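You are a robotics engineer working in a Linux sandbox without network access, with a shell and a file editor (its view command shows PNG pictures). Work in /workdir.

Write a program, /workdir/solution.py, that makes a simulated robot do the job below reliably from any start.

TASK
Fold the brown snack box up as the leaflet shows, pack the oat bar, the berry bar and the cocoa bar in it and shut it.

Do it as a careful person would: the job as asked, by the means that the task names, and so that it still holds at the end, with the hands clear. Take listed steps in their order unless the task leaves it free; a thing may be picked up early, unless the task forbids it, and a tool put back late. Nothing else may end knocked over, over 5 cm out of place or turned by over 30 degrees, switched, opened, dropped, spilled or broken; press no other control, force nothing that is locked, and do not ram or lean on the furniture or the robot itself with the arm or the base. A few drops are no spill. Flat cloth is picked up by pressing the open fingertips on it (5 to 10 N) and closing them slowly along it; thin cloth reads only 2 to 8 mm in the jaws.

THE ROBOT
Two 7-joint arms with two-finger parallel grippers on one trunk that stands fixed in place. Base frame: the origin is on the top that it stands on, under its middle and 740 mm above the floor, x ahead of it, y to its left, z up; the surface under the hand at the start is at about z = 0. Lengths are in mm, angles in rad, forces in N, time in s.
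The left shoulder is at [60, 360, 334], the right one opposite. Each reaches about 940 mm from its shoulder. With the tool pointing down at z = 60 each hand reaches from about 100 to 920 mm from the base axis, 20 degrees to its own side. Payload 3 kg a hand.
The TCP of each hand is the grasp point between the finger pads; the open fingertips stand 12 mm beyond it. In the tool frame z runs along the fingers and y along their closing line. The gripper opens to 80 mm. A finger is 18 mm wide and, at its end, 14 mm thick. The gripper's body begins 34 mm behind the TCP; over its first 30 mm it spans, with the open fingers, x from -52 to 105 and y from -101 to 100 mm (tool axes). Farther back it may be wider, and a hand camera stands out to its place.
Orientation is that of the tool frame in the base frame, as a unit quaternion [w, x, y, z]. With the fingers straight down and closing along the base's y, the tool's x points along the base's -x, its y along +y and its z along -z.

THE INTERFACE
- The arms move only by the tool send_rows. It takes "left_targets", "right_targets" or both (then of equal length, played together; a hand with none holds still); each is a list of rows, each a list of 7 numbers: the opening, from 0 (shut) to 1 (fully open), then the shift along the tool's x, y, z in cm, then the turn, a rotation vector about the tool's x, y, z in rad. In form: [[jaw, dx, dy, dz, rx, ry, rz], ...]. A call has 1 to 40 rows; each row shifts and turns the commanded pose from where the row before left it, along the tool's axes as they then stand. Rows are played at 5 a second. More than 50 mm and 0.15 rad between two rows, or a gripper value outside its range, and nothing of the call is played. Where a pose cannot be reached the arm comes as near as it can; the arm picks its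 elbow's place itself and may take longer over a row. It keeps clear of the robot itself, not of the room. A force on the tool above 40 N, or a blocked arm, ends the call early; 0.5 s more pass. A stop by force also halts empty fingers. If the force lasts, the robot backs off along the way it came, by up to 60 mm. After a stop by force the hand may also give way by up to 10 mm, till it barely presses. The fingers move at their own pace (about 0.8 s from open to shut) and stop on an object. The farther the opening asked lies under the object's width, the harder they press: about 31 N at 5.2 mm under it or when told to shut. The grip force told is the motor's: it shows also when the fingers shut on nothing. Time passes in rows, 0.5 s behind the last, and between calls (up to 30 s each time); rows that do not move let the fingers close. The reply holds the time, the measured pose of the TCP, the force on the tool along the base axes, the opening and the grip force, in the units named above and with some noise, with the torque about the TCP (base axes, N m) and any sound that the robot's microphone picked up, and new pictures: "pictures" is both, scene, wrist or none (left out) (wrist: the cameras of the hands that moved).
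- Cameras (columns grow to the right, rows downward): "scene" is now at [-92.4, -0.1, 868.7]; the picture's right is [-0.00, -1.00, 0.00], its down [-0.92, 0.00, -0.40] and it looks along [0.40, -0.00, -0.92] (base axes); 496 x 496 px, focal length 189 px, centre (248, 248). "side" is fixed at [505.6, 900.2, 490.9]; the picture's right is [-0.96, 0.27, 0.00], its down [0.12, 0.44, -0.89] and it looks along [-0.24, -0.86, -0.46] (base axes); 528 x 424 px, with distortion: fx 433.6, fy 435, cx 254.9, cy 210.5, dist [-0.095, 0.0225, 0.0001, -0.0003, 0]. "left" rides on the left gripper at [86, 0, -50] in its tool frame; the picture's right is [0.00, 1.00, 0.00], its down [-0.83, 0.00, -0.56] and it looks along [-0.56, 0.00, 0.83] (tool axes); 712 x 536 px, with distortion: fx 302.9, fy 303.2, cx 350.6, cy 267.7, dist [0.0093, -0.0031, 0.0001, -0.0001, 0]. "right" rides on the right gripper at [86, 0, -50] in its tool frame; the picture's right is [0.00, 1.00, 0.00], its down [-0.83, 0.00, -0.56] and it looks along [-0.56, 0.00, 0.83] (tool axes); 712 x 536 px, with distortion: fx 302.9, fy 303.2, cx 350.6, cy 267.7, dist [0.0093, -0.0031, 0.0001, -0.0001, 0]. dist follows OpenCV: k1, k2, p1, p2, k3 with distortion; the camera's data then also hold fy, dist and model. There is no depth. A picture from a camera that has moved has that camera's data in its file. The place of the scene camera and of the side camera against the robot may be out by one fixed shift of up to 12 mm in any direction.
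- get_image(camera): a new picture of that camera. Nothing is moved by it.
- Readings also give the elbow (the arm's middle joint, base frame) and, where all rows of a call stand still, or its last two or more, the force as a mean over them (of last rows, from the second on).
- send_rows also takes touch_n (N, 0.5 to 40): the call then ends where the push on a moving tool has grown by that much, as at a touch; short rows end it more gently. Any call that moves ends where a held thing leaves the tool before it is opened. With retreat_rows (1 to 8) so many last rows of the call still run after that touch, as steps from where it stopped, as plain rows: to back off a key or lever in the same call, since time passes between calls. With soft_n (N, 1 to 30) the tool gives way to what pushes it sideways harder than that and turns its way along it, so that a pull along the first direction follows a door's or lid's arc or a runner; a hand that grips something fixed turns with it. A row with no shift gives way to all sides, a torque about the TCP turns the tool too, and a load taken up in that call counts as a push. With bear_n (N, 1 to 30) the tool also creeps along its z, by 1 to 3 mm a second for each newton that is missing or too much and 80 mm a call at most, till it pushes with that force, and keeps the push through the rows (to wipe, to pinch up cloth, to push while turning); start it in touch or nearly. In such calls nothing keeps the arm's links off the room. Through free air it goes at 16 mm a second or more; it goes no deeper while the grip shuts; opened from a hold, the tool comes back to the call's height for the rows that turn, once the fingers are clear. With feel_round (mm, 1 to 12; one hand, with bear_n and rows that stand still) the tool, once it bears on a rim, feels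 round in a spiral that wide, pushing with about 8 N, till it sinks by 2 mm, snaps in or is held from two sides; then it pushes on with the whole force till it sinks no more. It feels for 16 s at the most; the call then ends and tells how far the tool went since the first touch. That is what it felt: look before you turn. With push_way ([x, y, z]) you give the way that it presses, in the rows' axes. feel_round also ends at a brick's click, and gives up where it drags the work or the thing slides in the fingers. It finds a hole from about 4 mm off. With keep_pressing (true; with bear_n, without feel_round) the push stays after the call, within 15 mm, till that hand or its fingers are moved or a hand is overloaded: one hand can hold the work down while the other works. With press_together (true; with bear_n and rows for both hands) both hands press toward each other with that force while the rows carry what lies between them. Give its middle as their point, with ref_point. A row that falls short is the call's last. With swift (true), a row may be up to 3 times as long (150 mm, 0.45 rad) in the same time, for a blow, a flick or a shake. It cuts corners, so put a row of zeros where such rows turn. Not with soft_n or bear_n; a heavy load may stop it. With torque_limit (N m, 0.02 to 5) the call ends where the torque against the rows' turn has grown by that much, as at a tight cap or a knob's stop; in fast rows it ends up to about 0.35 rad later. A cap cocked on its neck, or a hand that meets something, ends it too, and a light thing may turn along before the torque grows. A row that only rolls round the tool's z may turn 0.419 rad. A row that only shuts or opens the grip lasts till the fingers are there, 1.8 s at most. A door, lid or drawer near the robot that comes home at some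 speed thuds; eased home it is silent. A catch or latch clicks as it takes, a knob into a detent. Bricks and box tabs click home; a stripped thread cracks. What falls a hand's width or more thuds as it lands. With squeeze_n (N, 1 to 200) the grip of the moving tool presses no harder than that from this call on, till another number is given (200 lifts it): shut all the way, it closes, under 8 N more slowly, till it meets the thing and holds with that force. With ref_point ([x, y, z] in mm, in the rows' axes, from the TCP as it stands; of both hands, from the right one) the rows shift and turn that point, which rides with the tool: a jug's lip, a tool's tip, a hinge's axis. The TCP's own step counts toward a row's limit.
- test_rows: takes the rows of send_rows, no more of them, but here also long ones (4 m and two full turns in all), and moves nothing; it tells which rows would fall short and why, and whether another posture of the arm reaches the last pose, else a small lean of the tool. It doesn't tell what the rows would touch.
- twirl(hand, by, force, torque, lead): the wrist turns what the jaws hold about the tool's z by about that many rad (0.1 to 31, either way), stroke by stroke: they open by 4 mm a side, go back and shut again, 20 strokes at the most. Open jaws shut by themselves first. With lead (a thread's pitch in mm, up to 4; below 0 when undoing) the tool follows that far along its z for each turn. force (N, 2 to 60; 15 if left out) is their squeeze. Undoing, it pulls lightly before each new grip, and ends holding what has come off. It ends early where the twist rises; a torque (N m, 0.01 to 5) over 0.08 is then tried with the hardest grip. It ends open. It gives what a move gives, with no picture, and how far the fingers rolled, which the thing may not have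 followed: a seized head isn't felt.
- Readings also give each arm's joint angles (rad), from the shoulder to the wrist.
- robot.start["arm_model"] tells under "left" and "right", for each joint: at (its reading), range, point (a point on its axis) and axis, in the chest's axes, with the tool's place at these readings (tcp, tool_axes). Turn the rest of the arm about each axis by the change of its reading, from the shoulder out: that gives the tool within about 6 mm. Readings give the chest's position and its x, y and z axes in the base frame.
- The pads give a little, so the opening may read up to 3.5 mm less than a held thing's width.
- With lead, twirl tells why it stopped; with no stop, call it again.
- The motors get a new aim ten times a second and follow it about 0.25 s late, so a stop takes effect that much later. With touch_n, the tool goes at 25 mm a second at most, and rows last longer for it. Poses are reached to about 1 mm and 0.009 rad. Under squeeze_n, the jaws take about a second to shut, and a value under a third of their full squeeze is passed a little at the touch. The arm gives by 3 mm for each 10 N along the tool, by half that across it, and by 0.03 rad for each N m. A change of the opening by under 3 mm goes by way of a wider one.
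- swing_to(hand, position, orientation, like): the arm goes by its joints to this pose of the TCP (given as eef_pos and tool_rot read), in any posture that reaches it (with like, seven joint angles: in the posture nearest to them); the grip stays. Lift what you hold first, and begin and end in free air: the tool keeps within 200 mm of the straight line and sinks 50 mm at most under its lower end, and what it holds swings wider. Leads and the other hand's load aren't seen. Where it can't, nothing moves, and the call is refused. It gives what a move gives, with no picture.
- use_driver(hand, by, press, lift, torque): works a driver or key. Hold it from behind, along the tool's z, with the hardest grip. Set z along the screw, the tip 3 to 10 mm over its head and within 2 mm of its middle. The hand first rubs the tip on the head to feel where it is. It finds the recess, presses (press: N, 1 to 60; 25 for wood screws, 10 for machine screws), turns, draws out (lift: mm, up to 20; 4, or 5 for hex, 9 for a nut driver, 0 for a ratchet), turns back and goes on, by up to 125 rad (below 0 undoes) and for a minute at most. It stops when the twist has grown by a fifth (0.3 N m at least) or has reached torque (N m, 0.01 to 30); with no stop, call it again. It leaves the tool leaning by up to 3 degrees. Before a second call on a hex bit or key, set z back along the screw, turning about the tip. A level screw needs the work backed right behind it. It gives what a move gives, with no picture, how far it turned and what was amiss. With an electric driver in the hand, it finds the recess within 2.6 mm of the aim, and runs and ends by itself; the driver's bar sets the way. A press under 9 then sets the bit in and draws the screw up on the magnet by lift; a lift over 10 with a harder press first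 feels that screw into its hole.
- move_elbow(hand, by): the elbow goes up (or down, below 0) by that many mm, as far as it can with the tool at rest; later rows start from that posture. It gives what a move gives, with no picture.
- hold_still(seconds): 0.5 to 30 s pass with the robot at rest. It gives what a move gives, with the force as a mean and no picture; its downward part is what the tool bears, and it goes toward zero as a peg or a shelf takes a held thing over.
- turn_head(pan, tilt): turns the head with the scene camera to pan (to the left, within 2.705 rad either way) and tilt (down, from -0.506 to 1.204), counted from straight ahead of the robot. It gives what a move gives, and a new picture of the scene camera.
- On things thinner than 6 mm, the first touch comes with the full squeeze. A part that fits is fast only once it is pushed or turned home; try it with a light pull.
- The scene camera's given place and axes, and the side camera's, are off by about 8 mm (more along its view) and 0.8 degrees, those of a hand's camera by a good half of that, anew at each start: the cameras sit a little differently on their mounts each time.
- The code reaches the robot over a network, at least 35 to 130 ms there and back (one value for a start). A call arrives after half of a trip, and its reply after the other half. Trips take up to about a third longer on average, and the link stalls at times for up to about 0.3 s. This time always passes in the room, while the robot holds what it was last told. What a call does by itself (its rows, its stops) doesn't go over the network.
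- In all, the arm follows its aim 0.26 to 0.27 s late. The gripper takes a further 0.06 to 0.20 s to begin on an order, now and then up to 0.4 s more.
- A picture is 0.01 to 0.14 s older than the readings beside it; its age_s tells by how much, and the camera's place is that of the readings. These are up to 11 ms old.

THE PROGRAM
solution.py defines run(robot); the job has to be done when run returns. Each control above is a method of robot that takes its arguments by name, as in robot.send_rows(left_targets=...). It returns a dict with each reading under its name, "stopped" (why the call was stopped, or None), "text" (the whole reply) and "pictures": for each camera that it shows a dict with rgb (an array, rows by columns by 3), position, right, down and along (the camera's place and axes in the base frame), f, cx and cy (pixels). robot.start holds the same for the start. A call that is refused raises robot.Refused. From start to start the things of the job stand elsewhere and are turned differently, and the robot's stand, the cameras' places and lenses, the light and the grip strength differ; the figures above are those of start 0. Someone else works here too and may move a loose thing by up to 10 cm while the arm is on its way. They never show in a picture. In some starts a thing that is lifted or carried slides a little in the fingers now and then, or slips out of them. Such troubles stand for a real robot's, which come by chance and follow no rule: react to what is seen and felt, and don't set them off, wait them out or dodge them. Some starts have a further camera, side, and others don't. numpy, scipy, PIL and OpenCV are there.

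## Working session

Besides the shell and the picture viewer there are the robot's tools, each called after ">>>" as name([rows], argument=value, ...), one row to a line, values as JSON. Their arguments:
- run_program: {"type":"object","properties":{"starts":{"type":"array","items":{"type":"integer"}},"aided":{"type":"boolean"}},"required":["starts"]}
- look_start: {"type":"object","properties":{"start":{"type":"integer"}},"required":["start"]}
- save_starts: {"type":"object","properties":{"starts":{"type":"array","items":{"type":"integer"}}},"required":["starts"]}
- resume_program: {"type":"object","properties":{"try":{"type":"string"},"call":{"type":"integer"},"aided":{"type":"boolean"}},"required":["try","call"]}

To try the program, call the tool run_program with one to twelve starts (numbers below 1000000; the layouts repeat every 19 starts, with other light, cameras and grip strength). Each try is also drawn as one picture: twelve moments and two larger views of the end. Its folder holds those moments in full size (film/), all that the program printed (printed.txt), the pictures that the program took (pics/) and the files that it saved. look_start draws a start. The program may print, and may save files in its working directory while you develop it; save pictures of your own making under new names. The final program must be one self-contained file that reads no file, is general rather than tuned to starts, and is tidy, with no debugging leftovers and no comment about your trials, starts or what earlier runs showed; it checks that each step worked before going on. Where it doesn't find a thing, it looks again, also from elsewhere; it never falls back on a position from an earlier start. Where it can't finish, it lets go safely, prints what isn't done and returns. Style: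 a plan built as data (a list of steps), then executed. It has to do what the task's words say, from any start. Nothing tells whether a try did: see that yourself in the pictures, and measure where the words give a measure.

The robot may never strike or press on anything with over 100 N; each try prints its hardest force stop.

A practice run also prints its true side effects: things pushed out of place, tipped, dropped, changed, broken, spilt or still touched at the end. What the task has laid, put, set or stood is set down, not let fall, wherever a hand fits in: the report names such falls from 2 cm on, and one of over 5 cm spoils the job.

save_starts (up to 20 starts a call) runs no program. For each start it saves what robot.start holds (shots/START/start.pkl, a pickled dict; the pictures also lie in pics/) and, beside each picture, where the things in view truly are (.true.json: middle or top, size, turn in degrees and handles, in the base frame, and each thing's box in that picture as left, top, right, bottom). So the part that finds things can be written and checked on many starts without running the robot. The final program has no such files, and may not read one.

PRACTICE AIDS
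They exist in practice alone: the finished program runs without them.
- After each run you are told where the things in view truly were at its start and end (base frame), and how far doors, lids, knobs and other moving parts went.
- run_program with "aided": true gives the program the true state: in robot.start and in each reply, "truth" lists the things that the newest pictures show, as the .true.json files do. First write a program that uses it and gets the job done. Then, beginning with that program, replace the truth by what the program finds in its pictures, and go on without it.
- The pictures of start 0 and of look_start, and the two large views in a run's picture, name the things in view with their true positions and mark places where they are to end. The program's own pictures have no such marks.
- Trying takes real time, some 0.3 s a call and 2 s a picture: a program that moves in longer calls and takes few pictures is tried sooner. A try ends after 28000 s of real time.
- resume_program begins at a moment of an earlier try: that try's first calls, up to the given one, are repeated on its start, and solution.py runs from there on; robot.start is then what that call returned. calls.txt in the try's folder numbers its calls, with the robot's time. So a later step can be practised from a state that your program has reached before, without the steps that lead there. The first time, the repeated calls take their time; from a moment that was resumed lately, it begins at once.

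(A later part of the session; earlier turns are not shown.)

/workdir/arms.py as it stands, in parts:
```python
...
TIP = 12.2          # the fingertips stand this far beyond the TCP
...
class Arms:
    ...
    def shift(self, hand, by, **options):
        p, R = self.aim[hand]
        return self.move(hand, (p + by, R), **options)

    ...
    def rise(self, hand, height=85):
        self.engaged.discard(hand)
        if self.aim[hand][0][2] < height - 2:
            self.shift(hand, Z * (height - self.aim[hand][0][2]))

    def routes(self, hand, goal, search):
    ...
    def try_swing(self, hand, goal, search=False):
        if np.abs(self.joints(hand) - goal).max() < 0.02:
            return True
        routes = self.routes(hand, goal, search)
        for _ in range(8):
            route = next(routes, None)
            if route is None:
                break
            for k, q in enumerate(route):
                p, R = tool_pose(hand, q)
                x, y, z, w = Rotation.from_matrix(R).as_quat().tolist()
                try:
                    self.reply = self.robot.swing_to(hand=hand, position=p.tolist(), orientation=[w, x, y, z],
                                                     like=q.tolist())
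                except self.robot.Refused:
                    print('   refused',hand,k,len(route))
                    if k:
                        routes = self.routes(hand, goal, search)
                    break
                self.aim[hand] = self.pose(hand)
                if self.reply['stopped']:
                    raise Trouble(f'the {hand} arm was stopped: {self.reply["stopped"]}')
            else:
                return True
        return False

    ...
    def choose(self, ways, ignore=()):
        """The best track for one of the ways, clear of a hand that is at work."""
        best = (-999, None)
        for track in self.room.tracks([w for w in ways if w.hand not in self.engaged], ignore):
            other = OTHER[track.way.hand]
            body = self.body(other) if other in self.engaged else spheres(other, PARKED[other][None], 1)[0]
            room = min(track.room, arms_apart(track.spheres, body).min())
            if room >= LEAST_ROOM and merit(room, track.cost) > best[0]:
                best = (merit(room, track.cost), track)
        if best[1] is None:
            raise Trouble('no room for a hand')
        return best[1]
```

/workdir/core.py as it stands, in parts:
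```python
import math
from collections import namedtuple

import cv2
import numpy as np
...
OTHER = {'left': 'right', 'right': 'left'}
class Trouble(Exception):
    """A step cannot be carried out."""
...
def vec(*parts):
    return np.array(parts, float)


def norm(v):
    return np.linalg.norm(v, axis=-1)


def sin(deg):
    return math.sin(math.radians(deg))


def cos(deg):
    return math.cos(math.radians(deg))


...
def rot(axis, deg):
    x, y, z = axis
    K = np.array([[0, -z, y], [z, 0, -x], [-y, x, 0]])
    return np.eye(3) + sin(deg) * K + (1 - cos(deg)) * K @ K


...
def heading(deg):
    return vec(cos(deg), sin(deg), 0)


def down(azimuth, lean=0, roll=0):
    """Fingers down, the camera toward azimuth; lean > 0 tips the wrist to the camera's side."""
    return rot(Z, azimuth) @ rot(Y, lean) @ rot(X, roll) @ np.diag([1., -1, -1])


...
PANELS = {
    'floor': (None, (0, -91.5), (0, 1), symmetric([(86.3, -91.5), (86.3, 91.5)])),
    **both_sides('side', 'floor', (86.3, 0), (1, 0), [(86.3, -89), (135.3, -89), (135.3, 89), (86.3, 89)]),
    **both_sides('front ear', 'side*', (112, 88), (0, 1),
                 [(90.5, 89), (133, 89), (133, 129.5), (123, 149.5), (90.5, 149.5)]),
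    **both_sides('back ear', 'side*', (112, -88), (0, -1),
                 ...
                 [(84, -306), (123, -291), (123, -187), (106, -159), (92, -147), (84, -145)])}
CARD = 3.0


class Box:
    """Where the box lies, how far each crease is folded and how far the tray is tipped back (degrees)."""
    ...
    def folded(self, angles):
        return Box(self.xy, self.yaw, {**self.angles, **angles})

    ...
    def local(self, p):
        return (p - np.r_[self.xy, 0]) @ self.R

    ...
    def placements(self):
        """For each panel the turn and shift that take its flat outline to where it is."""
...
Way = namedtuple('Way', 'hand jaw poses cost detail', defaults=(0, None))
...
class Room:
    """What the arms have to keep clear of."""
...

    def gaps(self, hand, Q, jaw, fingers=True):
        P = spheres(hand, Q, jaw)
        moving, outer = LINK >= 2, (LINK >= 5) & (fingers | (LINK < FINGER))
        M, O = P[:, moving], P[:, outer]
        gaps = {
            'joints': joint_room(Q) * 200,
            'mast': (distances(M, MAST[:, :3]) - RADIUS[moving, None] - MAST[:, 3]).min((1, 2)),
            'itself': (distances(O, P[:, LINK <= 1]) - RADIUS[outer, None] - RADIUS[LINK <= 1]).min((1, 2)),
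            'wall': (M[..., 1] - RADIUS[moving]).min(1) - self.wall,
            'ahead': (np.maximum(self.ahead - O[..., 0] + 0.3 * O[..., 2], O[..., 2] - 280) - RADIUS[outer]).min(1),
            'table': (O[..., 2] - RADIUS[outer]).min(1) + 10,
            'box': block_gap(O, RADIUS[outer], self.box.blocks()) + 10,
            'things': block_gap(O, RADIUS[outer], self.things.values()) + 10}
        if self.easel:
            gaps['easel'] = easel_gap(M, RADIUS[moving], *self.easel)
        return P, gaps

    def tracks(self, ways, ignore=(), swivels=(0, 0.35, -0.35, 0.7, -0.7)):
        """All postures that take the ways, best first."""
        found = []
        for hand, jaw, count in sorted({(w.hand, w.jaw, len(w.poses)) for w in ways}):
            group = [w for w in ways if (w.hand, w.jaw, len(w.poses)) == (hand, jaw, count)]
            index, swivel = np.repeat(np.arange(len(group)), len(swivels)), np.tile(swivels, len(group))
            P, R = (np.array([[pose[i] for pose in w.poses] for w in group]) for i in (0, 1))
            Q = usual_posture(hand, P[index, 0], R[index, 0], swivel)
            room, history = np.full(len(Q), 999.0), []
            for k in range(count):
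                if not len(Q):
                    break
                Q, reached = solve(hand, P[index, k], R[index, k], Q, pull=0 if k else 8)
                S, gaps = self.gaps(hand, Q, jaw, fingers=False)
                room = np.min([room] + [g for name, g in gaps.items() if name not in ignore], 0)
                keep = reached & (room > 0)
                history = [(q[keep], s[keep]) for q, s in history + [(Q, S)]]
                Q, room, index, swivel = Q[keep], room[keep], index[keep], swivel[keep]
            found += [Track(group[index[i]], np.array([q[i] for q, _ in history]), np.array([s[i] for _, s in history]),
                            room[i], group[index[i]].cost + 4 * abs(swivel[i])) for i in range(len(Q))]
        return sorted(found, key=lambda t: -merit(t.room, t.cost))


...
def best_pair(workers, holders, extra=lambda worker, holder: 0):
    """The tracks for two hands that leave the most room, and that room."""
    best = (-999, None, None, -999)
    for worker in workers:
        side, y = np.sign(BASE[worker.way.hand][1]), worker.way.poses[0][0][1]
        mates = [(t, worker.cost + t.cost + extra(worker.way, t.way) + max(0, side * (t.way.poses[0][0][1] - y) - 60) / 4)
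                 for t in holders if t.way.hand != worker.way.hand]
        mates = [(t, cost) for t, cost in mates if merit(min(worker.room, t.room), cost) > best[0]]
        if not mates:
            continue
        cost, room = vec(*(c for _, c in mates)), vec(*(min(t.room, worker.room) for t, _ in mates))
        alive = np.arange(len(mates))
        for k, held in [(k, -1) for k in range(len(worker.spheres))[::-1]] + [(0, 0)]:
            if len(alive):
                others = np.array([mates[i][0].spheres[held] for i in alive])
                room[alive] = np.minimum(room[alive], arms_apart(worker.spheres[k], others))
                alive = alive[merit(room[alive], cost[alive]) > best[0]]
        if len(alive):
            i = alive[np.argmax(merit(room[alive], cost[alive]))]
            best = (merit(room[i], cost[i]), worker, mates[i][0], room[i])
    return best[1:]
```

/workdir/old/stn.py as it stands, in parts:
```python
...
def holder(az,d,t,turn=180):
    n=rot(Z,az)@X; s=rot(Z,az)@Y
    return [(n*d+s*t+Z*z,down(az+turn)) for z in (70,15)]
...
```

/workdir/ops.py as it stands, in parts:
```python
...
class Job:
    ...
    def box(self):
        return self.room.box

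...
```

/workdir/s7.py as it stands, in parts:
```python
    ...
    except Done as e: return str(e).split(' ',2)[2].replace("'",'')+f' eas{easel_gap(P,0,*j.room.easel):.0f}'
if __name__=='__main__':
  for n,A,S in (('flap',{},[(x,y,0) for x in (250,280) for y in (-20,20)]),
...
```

View /workdir/pics/m.png

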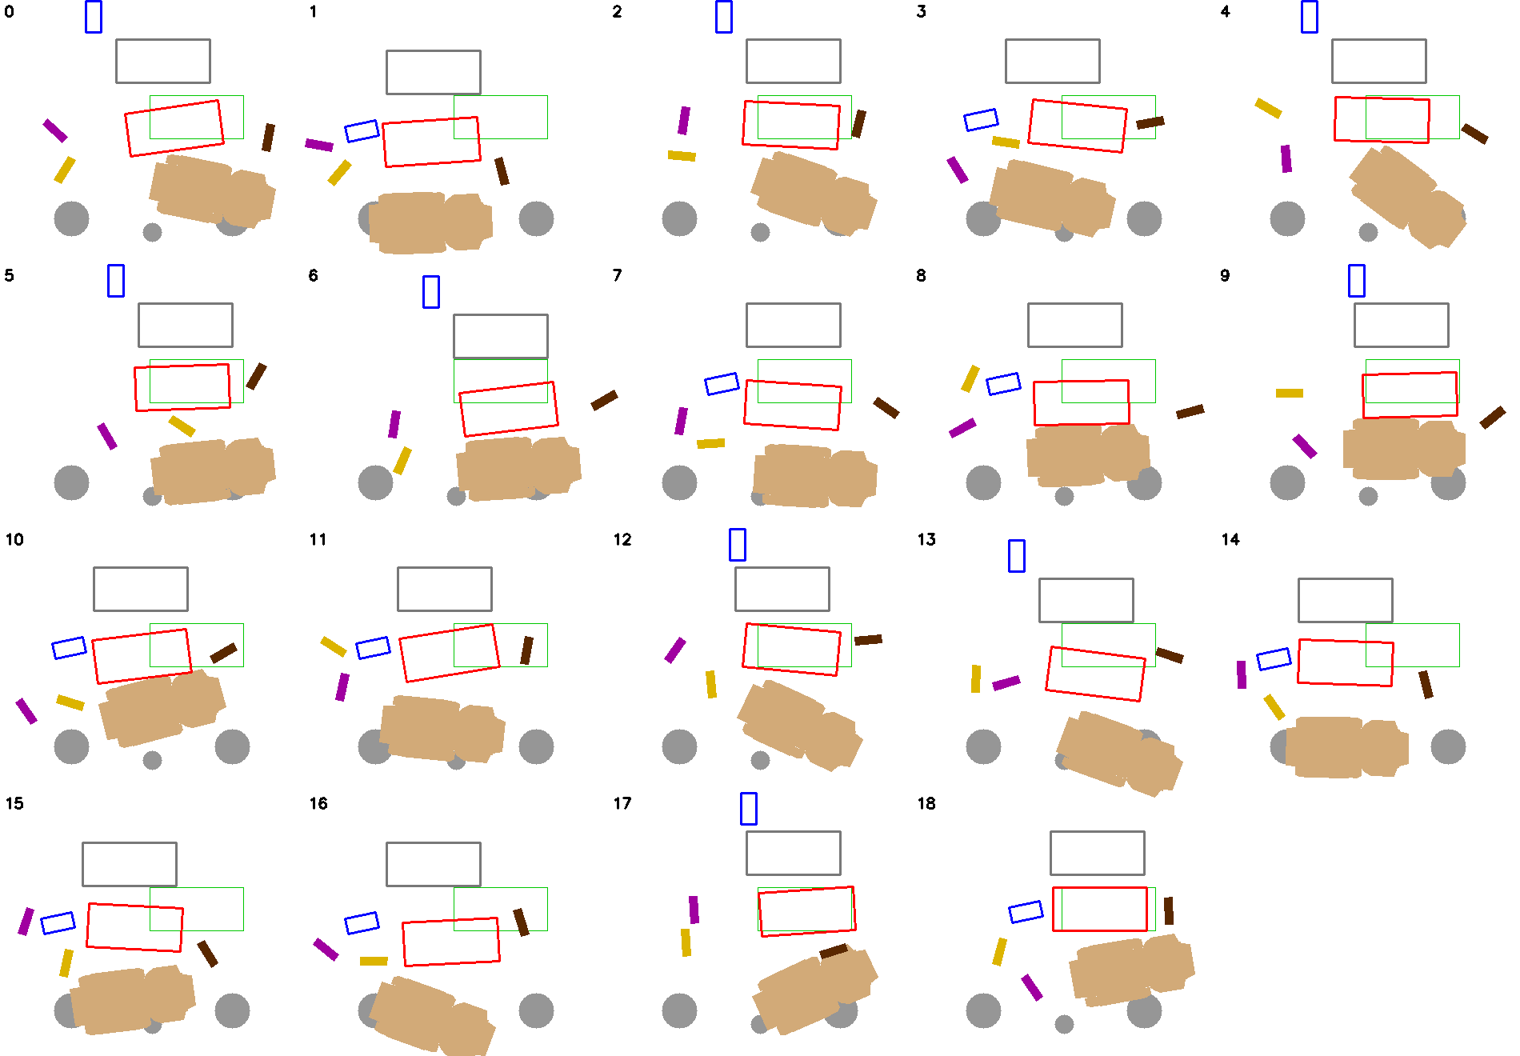

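```bash
cd /workdir; sed -n '/def ear_ways/,/def fork/p;/def ear(/,/^def run/p' runs/056_start8/solution.py | head -40; grep -v '^   >' runs/056_start8/printed.txt | cut -c1-150 | head -30; sed -n '/def leaf_grip/,/^def drag/p' old/ops.py
```

```text
    def ear_ways(self, name, top, radius=40):
        su, sv = (1 if name[-1] == '+' else -1), (1 if name.startswith('front') else -1)

        def peg(angle, R, z=16):
            normal = -su * cos(angle) * X - sv * sin(angle) * Y
            reach = np.abs(normal @ R) @ vec(9.5, 16, 0) + 1.5
            p = vec(su * (88 - radius * sin(angle)), sv * (88 + radius * cos(angle)), z + TIP) - normal * reach
            return self.box.pose(p, R)

        ways = [Way(hand, 0.0, [peg(-20, R, 70), peg(-20, R), peg(50, R), peg(top, R)], abs(lean) / 3, (az, lean))
                for az in range(0, 360, 30) for lean in (0, 12, -12) for R in [down(az, lean)] for hand in OTHER]
        spots = [(u, v) for u in (-50, -20, 0, 20, 50) for v in (-210, -170, -115, -50, 0, 50, 115, 145, 170) if 130 < norm(vec(u - su * 88, v - sv * 88)) < 280]
        return (ways, holding(self.box, spots, range(0, 360, 45), (0, -20)),
                lambda w, h: max(0, norm(vec(h.detail[0] - su * 88, h.detail[1] - sv * 88)) - 180) / 10), peg

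    def ear(self, name, top=140, wait=10):
    def ear(self, name, top=140, wait=10):
        arms = self.arms
        arms = self.arms
        options, peg = self.ear_ways(name, top)
        options, peg = self.ear_ways(name, top)
        hand, detail = self.pair(*options)
        hand, detail = self.pair(*options)
        path = [peg(a, down(*detail)) for a in np.linspace(-20, top, 13)]
        path = [peg(a, down(*detail)) for a in np.linspace(-20, top, 13)]
        arms.move(hand, *path, step=25); st(self, 'over'); self.eyes.look(hand); arms.wait(wait)
        arms.move(hand, *path, step=25); st(self, 'over'); self.eyes.look(hand); arms.wait(wait)
        arms.move(hand, *path[:4:-2]); arms.rise(hand); arms.rise(OTHER[hand]); self.eyes.look(hand)
        arms.move(hand, *path[:4:-2]); arms.rise(hand); arms.rise(OTHER[hand]); self.eyes.look(hand)
def run(robot):
def run(robot):
    j=Job(robot); j.eyes.look('scene','left','right')
    j.carry(Box((276,0),0),(1,-1))
    j.ear('back ear+',160,1); j.ear('back ear-',160,1)
    j.eyes.look('scene','left','right')
   BOX [313.8 -16.3] 12.4 tilt 0 {'side+': 74, 'side-': 76, 'front ear+': 88, 'front ear-': 85}
  carry ('left', (-89, -50, -90), {})
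   BOX [272.9   0.4] -0.0 tilt 0 {'side+': 74, 'side-': 79, 'front ear+': 87, 'front ear-': 85}
  pair 24 ('right', (180, 12), {'box': 21, 'easel': 24}) ('left', (-20, 115, 270, -20), {})
over | l [-18.1 118.8  17.2] F [-3.7  0.8 24.1] w 79.5 | r [ 59.2 -56.2  28.9] F [-0.   0.5 -0.5] w 0.0
   BOX [273.2  -0. ] 0.0 tilt 0 {'side+': 77, 'side-': 79, 'front ear+': 87, 'front ear-': 85, 'back ear+': 158}
   BOX [272.9   0.4] -0.0 tilt 0 {'side+': 77, 'side-': 79, 'front ear+': 87, 'front ear-': 85, 'back ear+': 86}
  pair 26 ('left', (150, 0), {'box': 20}) ('right', (50, -210, 135, -20), {})
over | l [-62.2 -54.5  28.6] F [ 0.  -0.4 -0.1] w 0.0 | r [  51.7 -214.3   17. ] F [-5.3  0.4 26.3] w 79.7
   BOX [272.8   0.4] 0.0 tilt 0 {'side+': 77, 'side-': 76, 'front ear+?': 87, 'front ear-': 85, 'back ear+': 86, 'back ear-': 156}
   BOX [272.7   0.4] 0.1 tilt 0 {'side+': 77, 'side-': 76, 'front ear+': 87, 'front ear-': 85, 'back ear+': 86, 'back ear-': 86}
   BOX [272.7   0.4] 0.1 tilt 0 {'side+': 77, 'side-': 76, 'front ear+': 87, 'front ear-': 85, 'back ear+': 86, 'back ear-': 86}
real 130 {'get_image': [12, 18.2], 'send_rows': [27, 59.7], 'swing_to': [11, 36.8], 'hold_still': [2, 4.4]}
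def leaf_grip(c,yaw,side,t=0,back=0):
    d=vec(0.477,0,0.879); R=rot(Z,yaw)@np.c_[side*Y,np.cross(-d,side*Y),-d]
    return np.r_[c,0]+rot(Z,yaw)@(vec(49,t,264)+d*(back-18)),R
def slide_leaflet(b,h,c1,yaw1):
    c,yaw=b.room.easel; side=1 if h=='left' else -1
    if b.jaw[h]!=0.6: b.grip(h,0.6)
    up,at,to,off=leaf_grip(c,yaw,side,back=70),leaf_grip(c,yaw,side),leaf_grip(c1,yaw1,side),leaf_grip(c1,yaw1,side,back=70)
    b.reach(h,up); b.bx(h); b.go(h,at,step=15); b.grip(h,0)
    b.go(h,to,step=8); b.grip(h,0.6); b.go(h,off,step=15); b.bx(); print(b.things['leaflet'])
def drag(b,h,u,v,az,goal,n=9,step=4):
```

```bash
cd /workdir; mkdir -p old/v1; cp core.py arms.py ops.py dbg.py old/v1/; cat > ways.py <<'E'


# ---------------------------------------------------------------- where the fingers go

Edge = namedtuple('Edge', 'azimuth crease length')
EDGES = {'side+': Edge(0, 86.3, 49), 'side-': Edge(180, 86.3, 49), 'front': Edge(90, 91.5, 101),
         'flap': Edge(-90, 312, 41), 'wing+': Edge(0, 82, 41), 'wing-': Edge(180, 82, 41)}
BACK_CREASE = vec(0, -91.5, 1.5)


def sign_of(name):
    return 1 if name.endswith('+') else -1


def tips_at(box, p, R):
    return box.pose(p - R[:, 2] * TIP, R)


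def holding(box, spots, azimuths, leans=(0, -15, -30)):
    """Ways to press the card down with the open fingertips, both on panels that lie flat."""
    flat = [np.float32(PANELS[name][3]) for name, (R, _) in box.placements().items() if R[2, 2] > 0.995]
    ways = []
    for (u, v), az in product(spots, azimuths):
        tips = [vec(u, v, 0) + a * heading(az) + b * heading(az + 90) for a in (-15, 15) for b in (-62, 62)]
        if all(any(cv2.pointPolygonTest(outline, tuple(tip[:2]), False) >= 0 for outline in flat) for tip in tips):
            ways += [Way(hand, 1.0, [tips_at(box, vec(u, v, z), down(az, lean)) for z in (70, CARD)],
                         abs(lean) / 10, (u, v, az, lean)) for lean in leans for hand in OTHER]
    return ways


def holding_lid(box, spots, azimuths):
    """Ways to press the raised lid down on the table, which tips the tray up."""
    def on_lid(u, v, R, angle, above=0):
        T, R = rot(X, -angle), rot(X, -0.6 * angle) @ R
        p = BACK_CREASE + T @ (vec(u, v, CARD) - BACK_CREASE)
        return tips_at(box, p + Z * (above + 54 * abs(R[:, 1] @ T[:, 2])), R)

    raised = box.angles['back']
    return [Way(hand, 1.0, [on_lid(u, v, down(az, lean), *at) for at in ((raised, 25), (raised,), (raised / 2,), (0,))],
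                abs(lean) / 10, (u, v, az, lean))
            for (u, v), az, lean, hand in product(spots, azimuths, (0, -15, -30), OTHER)]


class Lifter:
    """The flat side of the shut fingers, facing the free edge of a panel."""

    def __init__(self, box, edge, along, flipped):
        self.box, self.edge, self.along = box, edge, along
        self.R = rot(Z, edge.azimuth) @ rot(Y, -1.5) @ rot(X, 4) @ down(180 * flipped)
        self.face = vec(8.7 if flipped else -8.7, 0, TIP)
        self.inward = -box.R @ heading(edge.azimuth)

    def pose(self, out, z):
        """The face's lower edge that far out from the crease and that high."""
        azimuth = self.edge.azimuth
        p = heading(azimuth) * (self.edge.crease + out) + heading(azimuth + 90) * self.along + Z * z
        return self.box.pose(p - self.R @ self.face, self.R)

    def place(self, p, R):
        p = self.box.local(p + R @ self.face)
        return p @ heading(self.edge.azimuth) - self.edge.crease, p[2]

    def folding(self, angle):
        """First the face pushes the panel's edge, then the fingertip its outside, at last straight down."""
        length = self.edge.length
        if angle < 80:
            return self.pose(length * cos(angle), length * sin(angle) - 10)
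        radius = (length - 8) * (cos(136) / cos(angle) if angle > 136 else 1)
        return self.pose(radius * cos(angle) + 1.5 * sin(angle), 1.5 + radius * sin(angle) - 1.5 * cos(angle))


def lifting(box, name, alongs, end):
    edge, ways = EDGES[name], []
    for along, flipped, hand in product(alongs, (0, 1), OTHER):
        lifter = Lifter(box, edge, along, flipped)
        ways.append(Way(hand, 0.0, [lifter.pose(edge.length + 6, 70), lifter.pose(edge.length + 6, 1), lifter.pose(*end)],
                        abs(along - np.mean(alongs)) / 20 + 3 * flipped, (along, flipped)))
    return ways


def side_ways(box, name):
    s = sign_of(name)
    spots = [(-s * d, v) for d in (30, 60) for v in (-60, -30, 0, 30, 60)]
    return (lifting(box, name, (-65, -35, 0, 35, 65), (-30, 30)), holding(box, spots, (0, 25, -25, 180, 155, 205)),
            lambda lifter, holder: max(0, abs(lifter[0] * s - holder[1]) - 25) / 3)


def peg(box, name, angle, azimuth, lean, z=16):
    """The shut fingers against the outside of an ear that stands at that angle."""
    su, sv, R = sign_of(name), 1 if name.startswith('front') else -1, down(azimuth, lean)
    along, normal = vec(-su * sin(angle), sv * cos(angle), 0), vec(-su * cos(angle), -sv * sin(angle), 0)
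    radius = np.interp(angle, (10, 60), (51 + 3 * sv, 40))
    p = vec(su * 88, sv * 88, z + TIP) + along * radius - normal * (np.abs(normal @ R) @ vec(9.5, 16, 0) + 1.5)
    return box.pose(p, R)


def ear_ways(box, name, start, top):
    corner = vec(*PANELS[name][1])
    pegs = [Way(hand, 0.0, [peg(box, name, a, az, lean, z) for a, z in ((start, 70), (start, 16), (70, 16), (top, 16))],
                abs(lean) / 3, (az, lean)) for az, lean, hand in product(range(0, 360, 30), (0, 12, -12), OTHER)]
    spots = [spot for spot in product((-50, -20, 20, 50), (-210, -170, -115, -50, 0, 50, 115, 145))
             if 130 < norm(spot - corner) < 290]
    return (pegs, holding(box, spots, range(0, 360, 45), (0, -20)),
            lambda _, holder: max(0, norm(holder[:2] - corner) - 190) / 10)


def front_ways(box):
    return lifting(box, 'front', (-12, 0, 12), (-42, 50)), holding(box, [(u, -58) for u in (-20, 0, 20)], (-90,), (0,))


def inner_wall(front, top, inner, along):
    """A point on the inner wall's outside, as distance from the front crease and height."""
    total = front + top + inner
    return (47 * heading(front) + 7.1 * heading(front + top) + along * heading(total) + 1.5 * heading(total - 90)
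            + 1.5 * Y)[:2]


def fork(box, u, azimuth, inner, outer, z):
    """Jaws astride the front wall, their pads that far outside its crease."""
    return (*tips_at(box, vec(u, 91.5 + (inner + outer) / 2, z), down(azimuth)), (outer - inner) / 80)


def fork_ways(box):
    forks = [Way(hand, 0.5, [fork(box, u, az, out, out + 40, z)[:2] for out, z in ((70, 110), (70, 72), (-25, 50), (-30, 20))],
                 abs(u) / 10, (u, az)) for u, az, hand in product((-48, -25, 0, 25, 48), (0, 180), OTHER)]
    return (forks, holding(box, list(product((-20, 0, 20), (-118, -170))), (90, -90), (0, -20)),
            lambda _, holder: abs(holder[1] + 118) / 8)


def tipping(box, u, azimuth, angle, z=36):
    """A hand on the front wall, with the tray tipped that far about the back crease."""
    R = rot(X, angle)
    return box.pose(BACK_CREASE + R @ (vec(u, 88, z) - BACK_CREASE), R @ down(azimuth))


def tipping_ways(box):
    return [Way(hand, 0.5, [tipping(box, u, az, 0, 85)] + [tipping(box, u, az, a) for a in (0, 30, 60, 90)],
                abs(u) / 10, (u, az)) for u, az, hand in product((-30, 0, 30), (0, 180), OTHER)]


def lid_pressed(box):
    return box.folded({'floor': box.angles['back'], 'lid': 0})


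def lid_part_ways(box, name):
    if name == 'flap':
        return (lifting(box, name, (-30, 0, 30), (-15, 25)),
                holding_lid(box, list(product((-15, 0, 15), (-180, -205))), (90, -90)))
    s = sign_of(name)
    return (lifting(box, name, (-270 * s, -240 * s, -210 * s), (-25, 12)),
            holding_lid(box, list(product((-30 * s, -55 * s), (-245, -225))), (0, 25, -25, 180, 155, 205)),
            lambda lifter, holder: max(0, abs(lifter[0] * s - holder[1]) - 20) / 3)


# The lid's way over: angles of the back wall and the lid, the finger's distance from the lid's crease, the hand's tilt.
LID_WAY = [(20, 0, 162, 45), (41, 2, 162, 45), (53, 3, 162, 45), (68, 6, 150, 45), (80, 14, 148, 45), (88, 26, 120, 45),
           (90, 38, 68, 45), (90, 48, 66, 45), (90, 59, 67, 42), (90, 65, 68, 39), (90, 79, 68, 31.5), (90, 90, 68, 29.5)]


def pusher(box, u, azimuth, lean, total, behind=0, above=0):
    """The open jaws at the lid's outside: the front finger pushes it, the rear one ends behind the back wall."""
    back, _, reach, tilt = (np.interp(total, [b + a for b, a, _, _ in LID_WAY], column) for column in zip(*LID_WAY))
    R, across = rot(X, tilt) @ rot(Y, lean) @ down(azimuth), rot(X, tilt) @ Y
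    normal, along = rot(X, -total) @ -Z, rot(X, -total) @ -Y
    p = BACK_CREASE + vec(u, -behind, above) + rot(X, -back) @ (-47 * Y) + normal * (1.5 + 8.7 * abs(normal @ R[:, 0]))
    if total < 60:
        p += 174.5 * along + rot(X, tilt - 15) @ (-11 * Z) - 14.3 * across
    else:
        p += reach * along + normal * 14.3 * max(0, -normal @ across)
    return tips_at(box, p - 40 * across, R)


def tucker(box, u, v, z, lean=25):
    """The shut fingers before the box; v and z are those of the lower edge that faces it."""
    R = down(90, lean)
    return tips_at(box, vec(u, v, z) + 8.7 * R[:, 0], R)


def on_flap(box, u, total, flap, off=0, reach=22):
    a = 180 - total
    p = vec(-91.5, 48.5, 0) + 173 * heading(a) + reach * heading(a - flap) + (1.5 + off) * heading(a - flap + 90)
    return tucker(box, u, p[0], p[1])


def shutting_ways(box, start):
    pushers = [Way('right', 1.0, [pusher(box, *how, start, 25, 75), pusher(box, *how, start, 25)]
                   + [pusher(box, *how, a) for a in (max(start, 75), max(start, 115), 138, 180)],
                   abs(how[0]) / 4 + how[2] / 2, how) for how in product((-20, 0, 20), (0, 180), (0, 10, 20))]
    tuckers = [Way('left', 0.0, [tucker(box, u, v, z, 30) for v, z in ((140, 125), (125, 45), (93.5, 40))]
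                   + [tucker(box, u, 78, 55)], abs(u) / 10, u) for u in (-20, 0, 20)]
    return pushers, tuckers


def on_leaflet(xy, yaw, side, back=0):
    """The jaws astride the middle of the leaflet's top edge."""
    up = vec(0.477, 0, 0.879) / math.hypot(0.477, 0.879)
    R = rot(Z, yaw) @ np.c_[side * Y, np.cross(-up, side * Y), -up]
    return np.r_[xy, 0] + rot(Z, yaw) @ (vec(49, 0, 264) + up * (back - 18)), R


def on_bar(place, turned, above=0):
    """The jaws across a bar that lies at this place (x, y, z of its underside, yaw)."""
    return vec(*place[:3]) + Z * (8 + TIP + above), down(place[3] + turned)


def bar_block(place):
    return rot(Z, place[3]), vec(*place[:3]) + Z * BAR[2] / 2, BAR / 2
E
python3 - <<'E'
s=open('core.py').read()
s=s.replace("from collections import namedtuple\n","from collections import namedtuple\nfrom itertools import product\n")
s=s.replace("CARD = 3.0\n","CARD = 3.0\nBAR = vec(120, 36, 19)\n")
s=s.replace("""    def gaps(self, hand, Q, jaw, fingers=True):""","""    def gaps(self, hand, Q, jaw, fingers=True):""")
s=s.replace('''        """All postures that take the ways, best first."""''','''        """All postures that take the ways, best first; from its third pose on a way may move the box."""''')
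s=s.replace("""                room = np.min([room] + [g for name, g in gaps.items() if name not in ignore], 0)""","""                room = np.min([room] + [gap for name, gap in gaps.items()
                                        if name not in ignore and (name != 'box' or k < 2)], 0)""")
s=s.replace("extra(worker.way, t.way)","extra(worker.way.detail, t.way.detail)")
open('core.py','w').write(s)
s=open('arms.py').read()
s=s.replace("                    print('   refused',hand,k,len(route))\n","")
s=s.replace('''        """The best track for one of the ways, clear of a hand that is at work."""''','''        """The best track for one of the ways, clear of a hand that is at work; None if there is none."""''')
s=s.replace("""        if best[1] is None:
            raise Trouble('no room for a hand')
""","")
s=s.replace("""        if self.aim[hand][0][2] < height - 2:
            self.shift(hand, Z * (height - self.aim[hand][0][2]))
""","""        for last in (False, False, True):
            if self.aim[hand][0][2] > height - 2 or self.shift(hand, Z * (height - self.aim[hand][0][2]), may_stop=not last):
                return
""")
open('arms.py','w').write(s)
E
cat > st.py <<'E'
import sys
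exec(open('core.py').read()+open('arms.py').read()+open('ways.py').read())
def why(room,t):
    g=room.gaps(t.way.hand,t.Q,t.way.jaw,False)[1]; g['box']=g['box'][:2]; return t.way.hand[0]+str(t.way.detail).replace(' ','')+''.join(f'{k[:2]}{v.min():.0f}' for k,v in g.items() if v.min()<22)
_eg=easel_gap
def easel_gap(P,r,xy,yaw): return np.minimum(_eg(P,r,(xy[0],-236),0),_eg(P,r,(xy[0],110),0))
room=Room(); room.easel=(vec(512,0),0)
S={'side+':81,'side-':81}; EARS=['front ear+','back ear+','back ear-','front ear-']
TRAY={n:88 for n in ('side+','side-','front ear+','front ear-','back ear+','back ear-','front','top','inner')}
def pair(w,h,extra=lambda a,b:0,ignore=(),pressed=None):
    H=room.tracks(h,ignore); b=room.box
    if pressed: room.box=pressed
    Ws=room.tracks(w); W,Hh,r=best_pair(Ws,H,extra)
    out=f'{r:.0f} '+(why(room,W)+' ' if W else f'({len(Ws)},{len(H)})'); room.box=b
    return out+(why(room,Hh) if W else '')
def ev(op,x,y,yaw=0):
    def B(a): room.box=Box((x,y),yaw,a); return room.box
    if op=='side+': return pair(*side_ways(B({}),op))
    if op=='side-': return pair(*side_ways(B({'side+':81}),op))
    if 'ear' in op: return pair(*ear_ways(B({**S,**{e:86 for e in EARS[:EARS.index(op)]}}),op,-20,160))
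    if op=='front': return pair(*front_ways(B({**S,**{e:86 for e in EARS}})),ignore=('box',))
    if op=='fork': return pair(*fork_ways(B({**S,**{e:86 for e in EARS},'front':51,'top':32})))
    if op=='back':
        T=room.tracks(tipping_ways(B(TRAY))); return f'{T[0].room:.0f} '+why(room,T[0]) if T else '-'
    if op in('flap','wing+','wing-'):
        b=B({**TRAY,'back':33,'flap':0 if op=='flap' else 60,'wing+':92 if op=='wing-' else 0}); return pair(*lid_part_ways(b,op),ignore=('box',),pressed=lid_pressed(b))
    if op=='shut': return pair(*shutting_ways(B({**TRAY,'back':30,'flap':60,'wing+':92,'wing-':92}),30))
if __name__=='__main__':
    for op,xs,ys,*yaw in eval(sys.argv[1]):
        for x in xs: print(op,x,' | '.join(f'{y}: '+ev(op,x,y,*yaw) for y in ys),flush=True)
E
(python3 st.py "[('side+',(215,230),(-40,0,40)),('side-',(205,215),(-60,-30,0),-90),('front ear+',(235,260),(-80,-40,0)),('back ear+',(235,260),(-40,0,40))]" > /tmp/a.txt &
python3 st.py "[('back ear-',(265,285),(-40,0,40)),('front ear-',(265,285),(-80,-40,0)),('front',(270,285),(-60,-30,0)),('fork',(270,285),(-60,-30,0))]" > /tmp/b.txt; wait); cat /tmp/a.txt /tmp/b.txt
```

```text
side+ 215 -40: 19 r(-35,1) l(-60,0,0,-15)ma21 | 0: 16 r(0,1) l(-60,30,0,-15)ma17 | 40: 20 r(-35,1) l(-60,0,0,-15)ma22
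side+ 230 -40: 14 r(0,1)ea14 l(-60,30,0,-15) | 0: 14 r(0,1)ea14 l(-60,30,0,-15) | 40: 14 r(0,1)ea14 l(-60,30,0,-15)jo22
side- 205 -60: 12 l(-35,0) r(60,60,0,0)jo12 | -30: 22 l(-65,0) r(60,60,0,0) | 0: 9 l(-65,0)jo9 r(60,60,0,0)
side- 215 -60: 16 l(-35,0) r(60,60,0,0)jo16 | -30: 25 l(-65,0) r(60,60,0,0) | 0: 14 l(-65,0)jo14 r(60,60,0,0)
front ear+ 235 -80: 18 l(210,0) r(50,-115,0,-20)jo18 | -40: 25 l(210,0) r(50,-115,0,-20) | 0: 28 l(180,0) r(20,-115,0,-20)
front ear+ 260 -80: 16 l(180,0)ea17 r(20,-115,0,-20)jo16 | -40: 13 l(180,0)ea17 r(-20,-50,225,0)jo17bo13 | 0: 17 l(180,0)ea17 r(20,-115,225,0)jo20
back ear+ 235 -40: 24 r(180,0) l(20,115,0,-20) | 0: 24 r(180,0) l(20,115,0,-20) | 40: 16 r(180,0) l(20,115,270,-20)jo16
back ear+ 260 -40: 19 r(180,0)ea19 l(-20,115,0,0) | 0: 19 r(180,0)ea19 l(20,115,0,-20) | 40: 19 r(180,0)ea19 l(20,115,0,-20)
back ear- 265 -40: 29 l(0,-12) r(50,-210,180,-20) | 0: 25 l(0,0) r(50,-210,135,-20) | 40: 29 l(0,-12) r(50,-210,180,-20)
back ear- 285 -40: 26 l(0,-12) r(50,-210,180,-20) | 0: 26 l(0,-12) r(50,-210,180,-20) | 40: 26 l(180,12) r(50,-210,180,-20)
front ear- 265 -80: 10 l(150,0)jo14ma10 r(20,-50,0,0)jo16bo10 | -40: 22 l(90,12)bo22 r(20,-115,90,-20) | 0: 2 r(210,0)bo20 l(50,115,180,-20)bo3
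front ear- 285 -80: 10 l(150,0)jo17 r(20,-50,180,0)bo10 | -40: 19 l(90,-12)jo19bo22 r(-20,-115,90,-20)jo19 | 0: 2 r(210,0)bo20 l(50,115,180,-20)bo3
front 270 -60: 15 l(-12,0)jo16 r(20,-58,-90,0)bo8 | -30: 4 l(-12,0)jo4 r(20,-58,-90,0)bo8 | 0: -59 r(12,0)jo11 l(20,-58,-90,0)bo8
front 285 -60: 17 l(-12,0) r(0,-58,-90,0)jo21bo11 | -30: 11 l(-12,0)jo11 r(20,-58,-90,0)bo8 | 0: 1 l(-12,0)jo1 r(-20,-58,-90,0)bo8
fork 270 -60: 18 l(25,0)jo21 r(20,-118,90,-20)jo18 | -30: 19 l(48,0)jo19 r(20,-118,90,-20) | 0: 11 l(48,0)jo11 r(0,-118,-90,0)jo15bo15
fork 285 -60: 24 l(25,180) r(20,-118,90,-20) | -30: 26 l(48,180) r(20,-118,90,-20) | 0: 15 l(48,0)jo16ea19 r(0,-118,-90,0)jo21bo15
```

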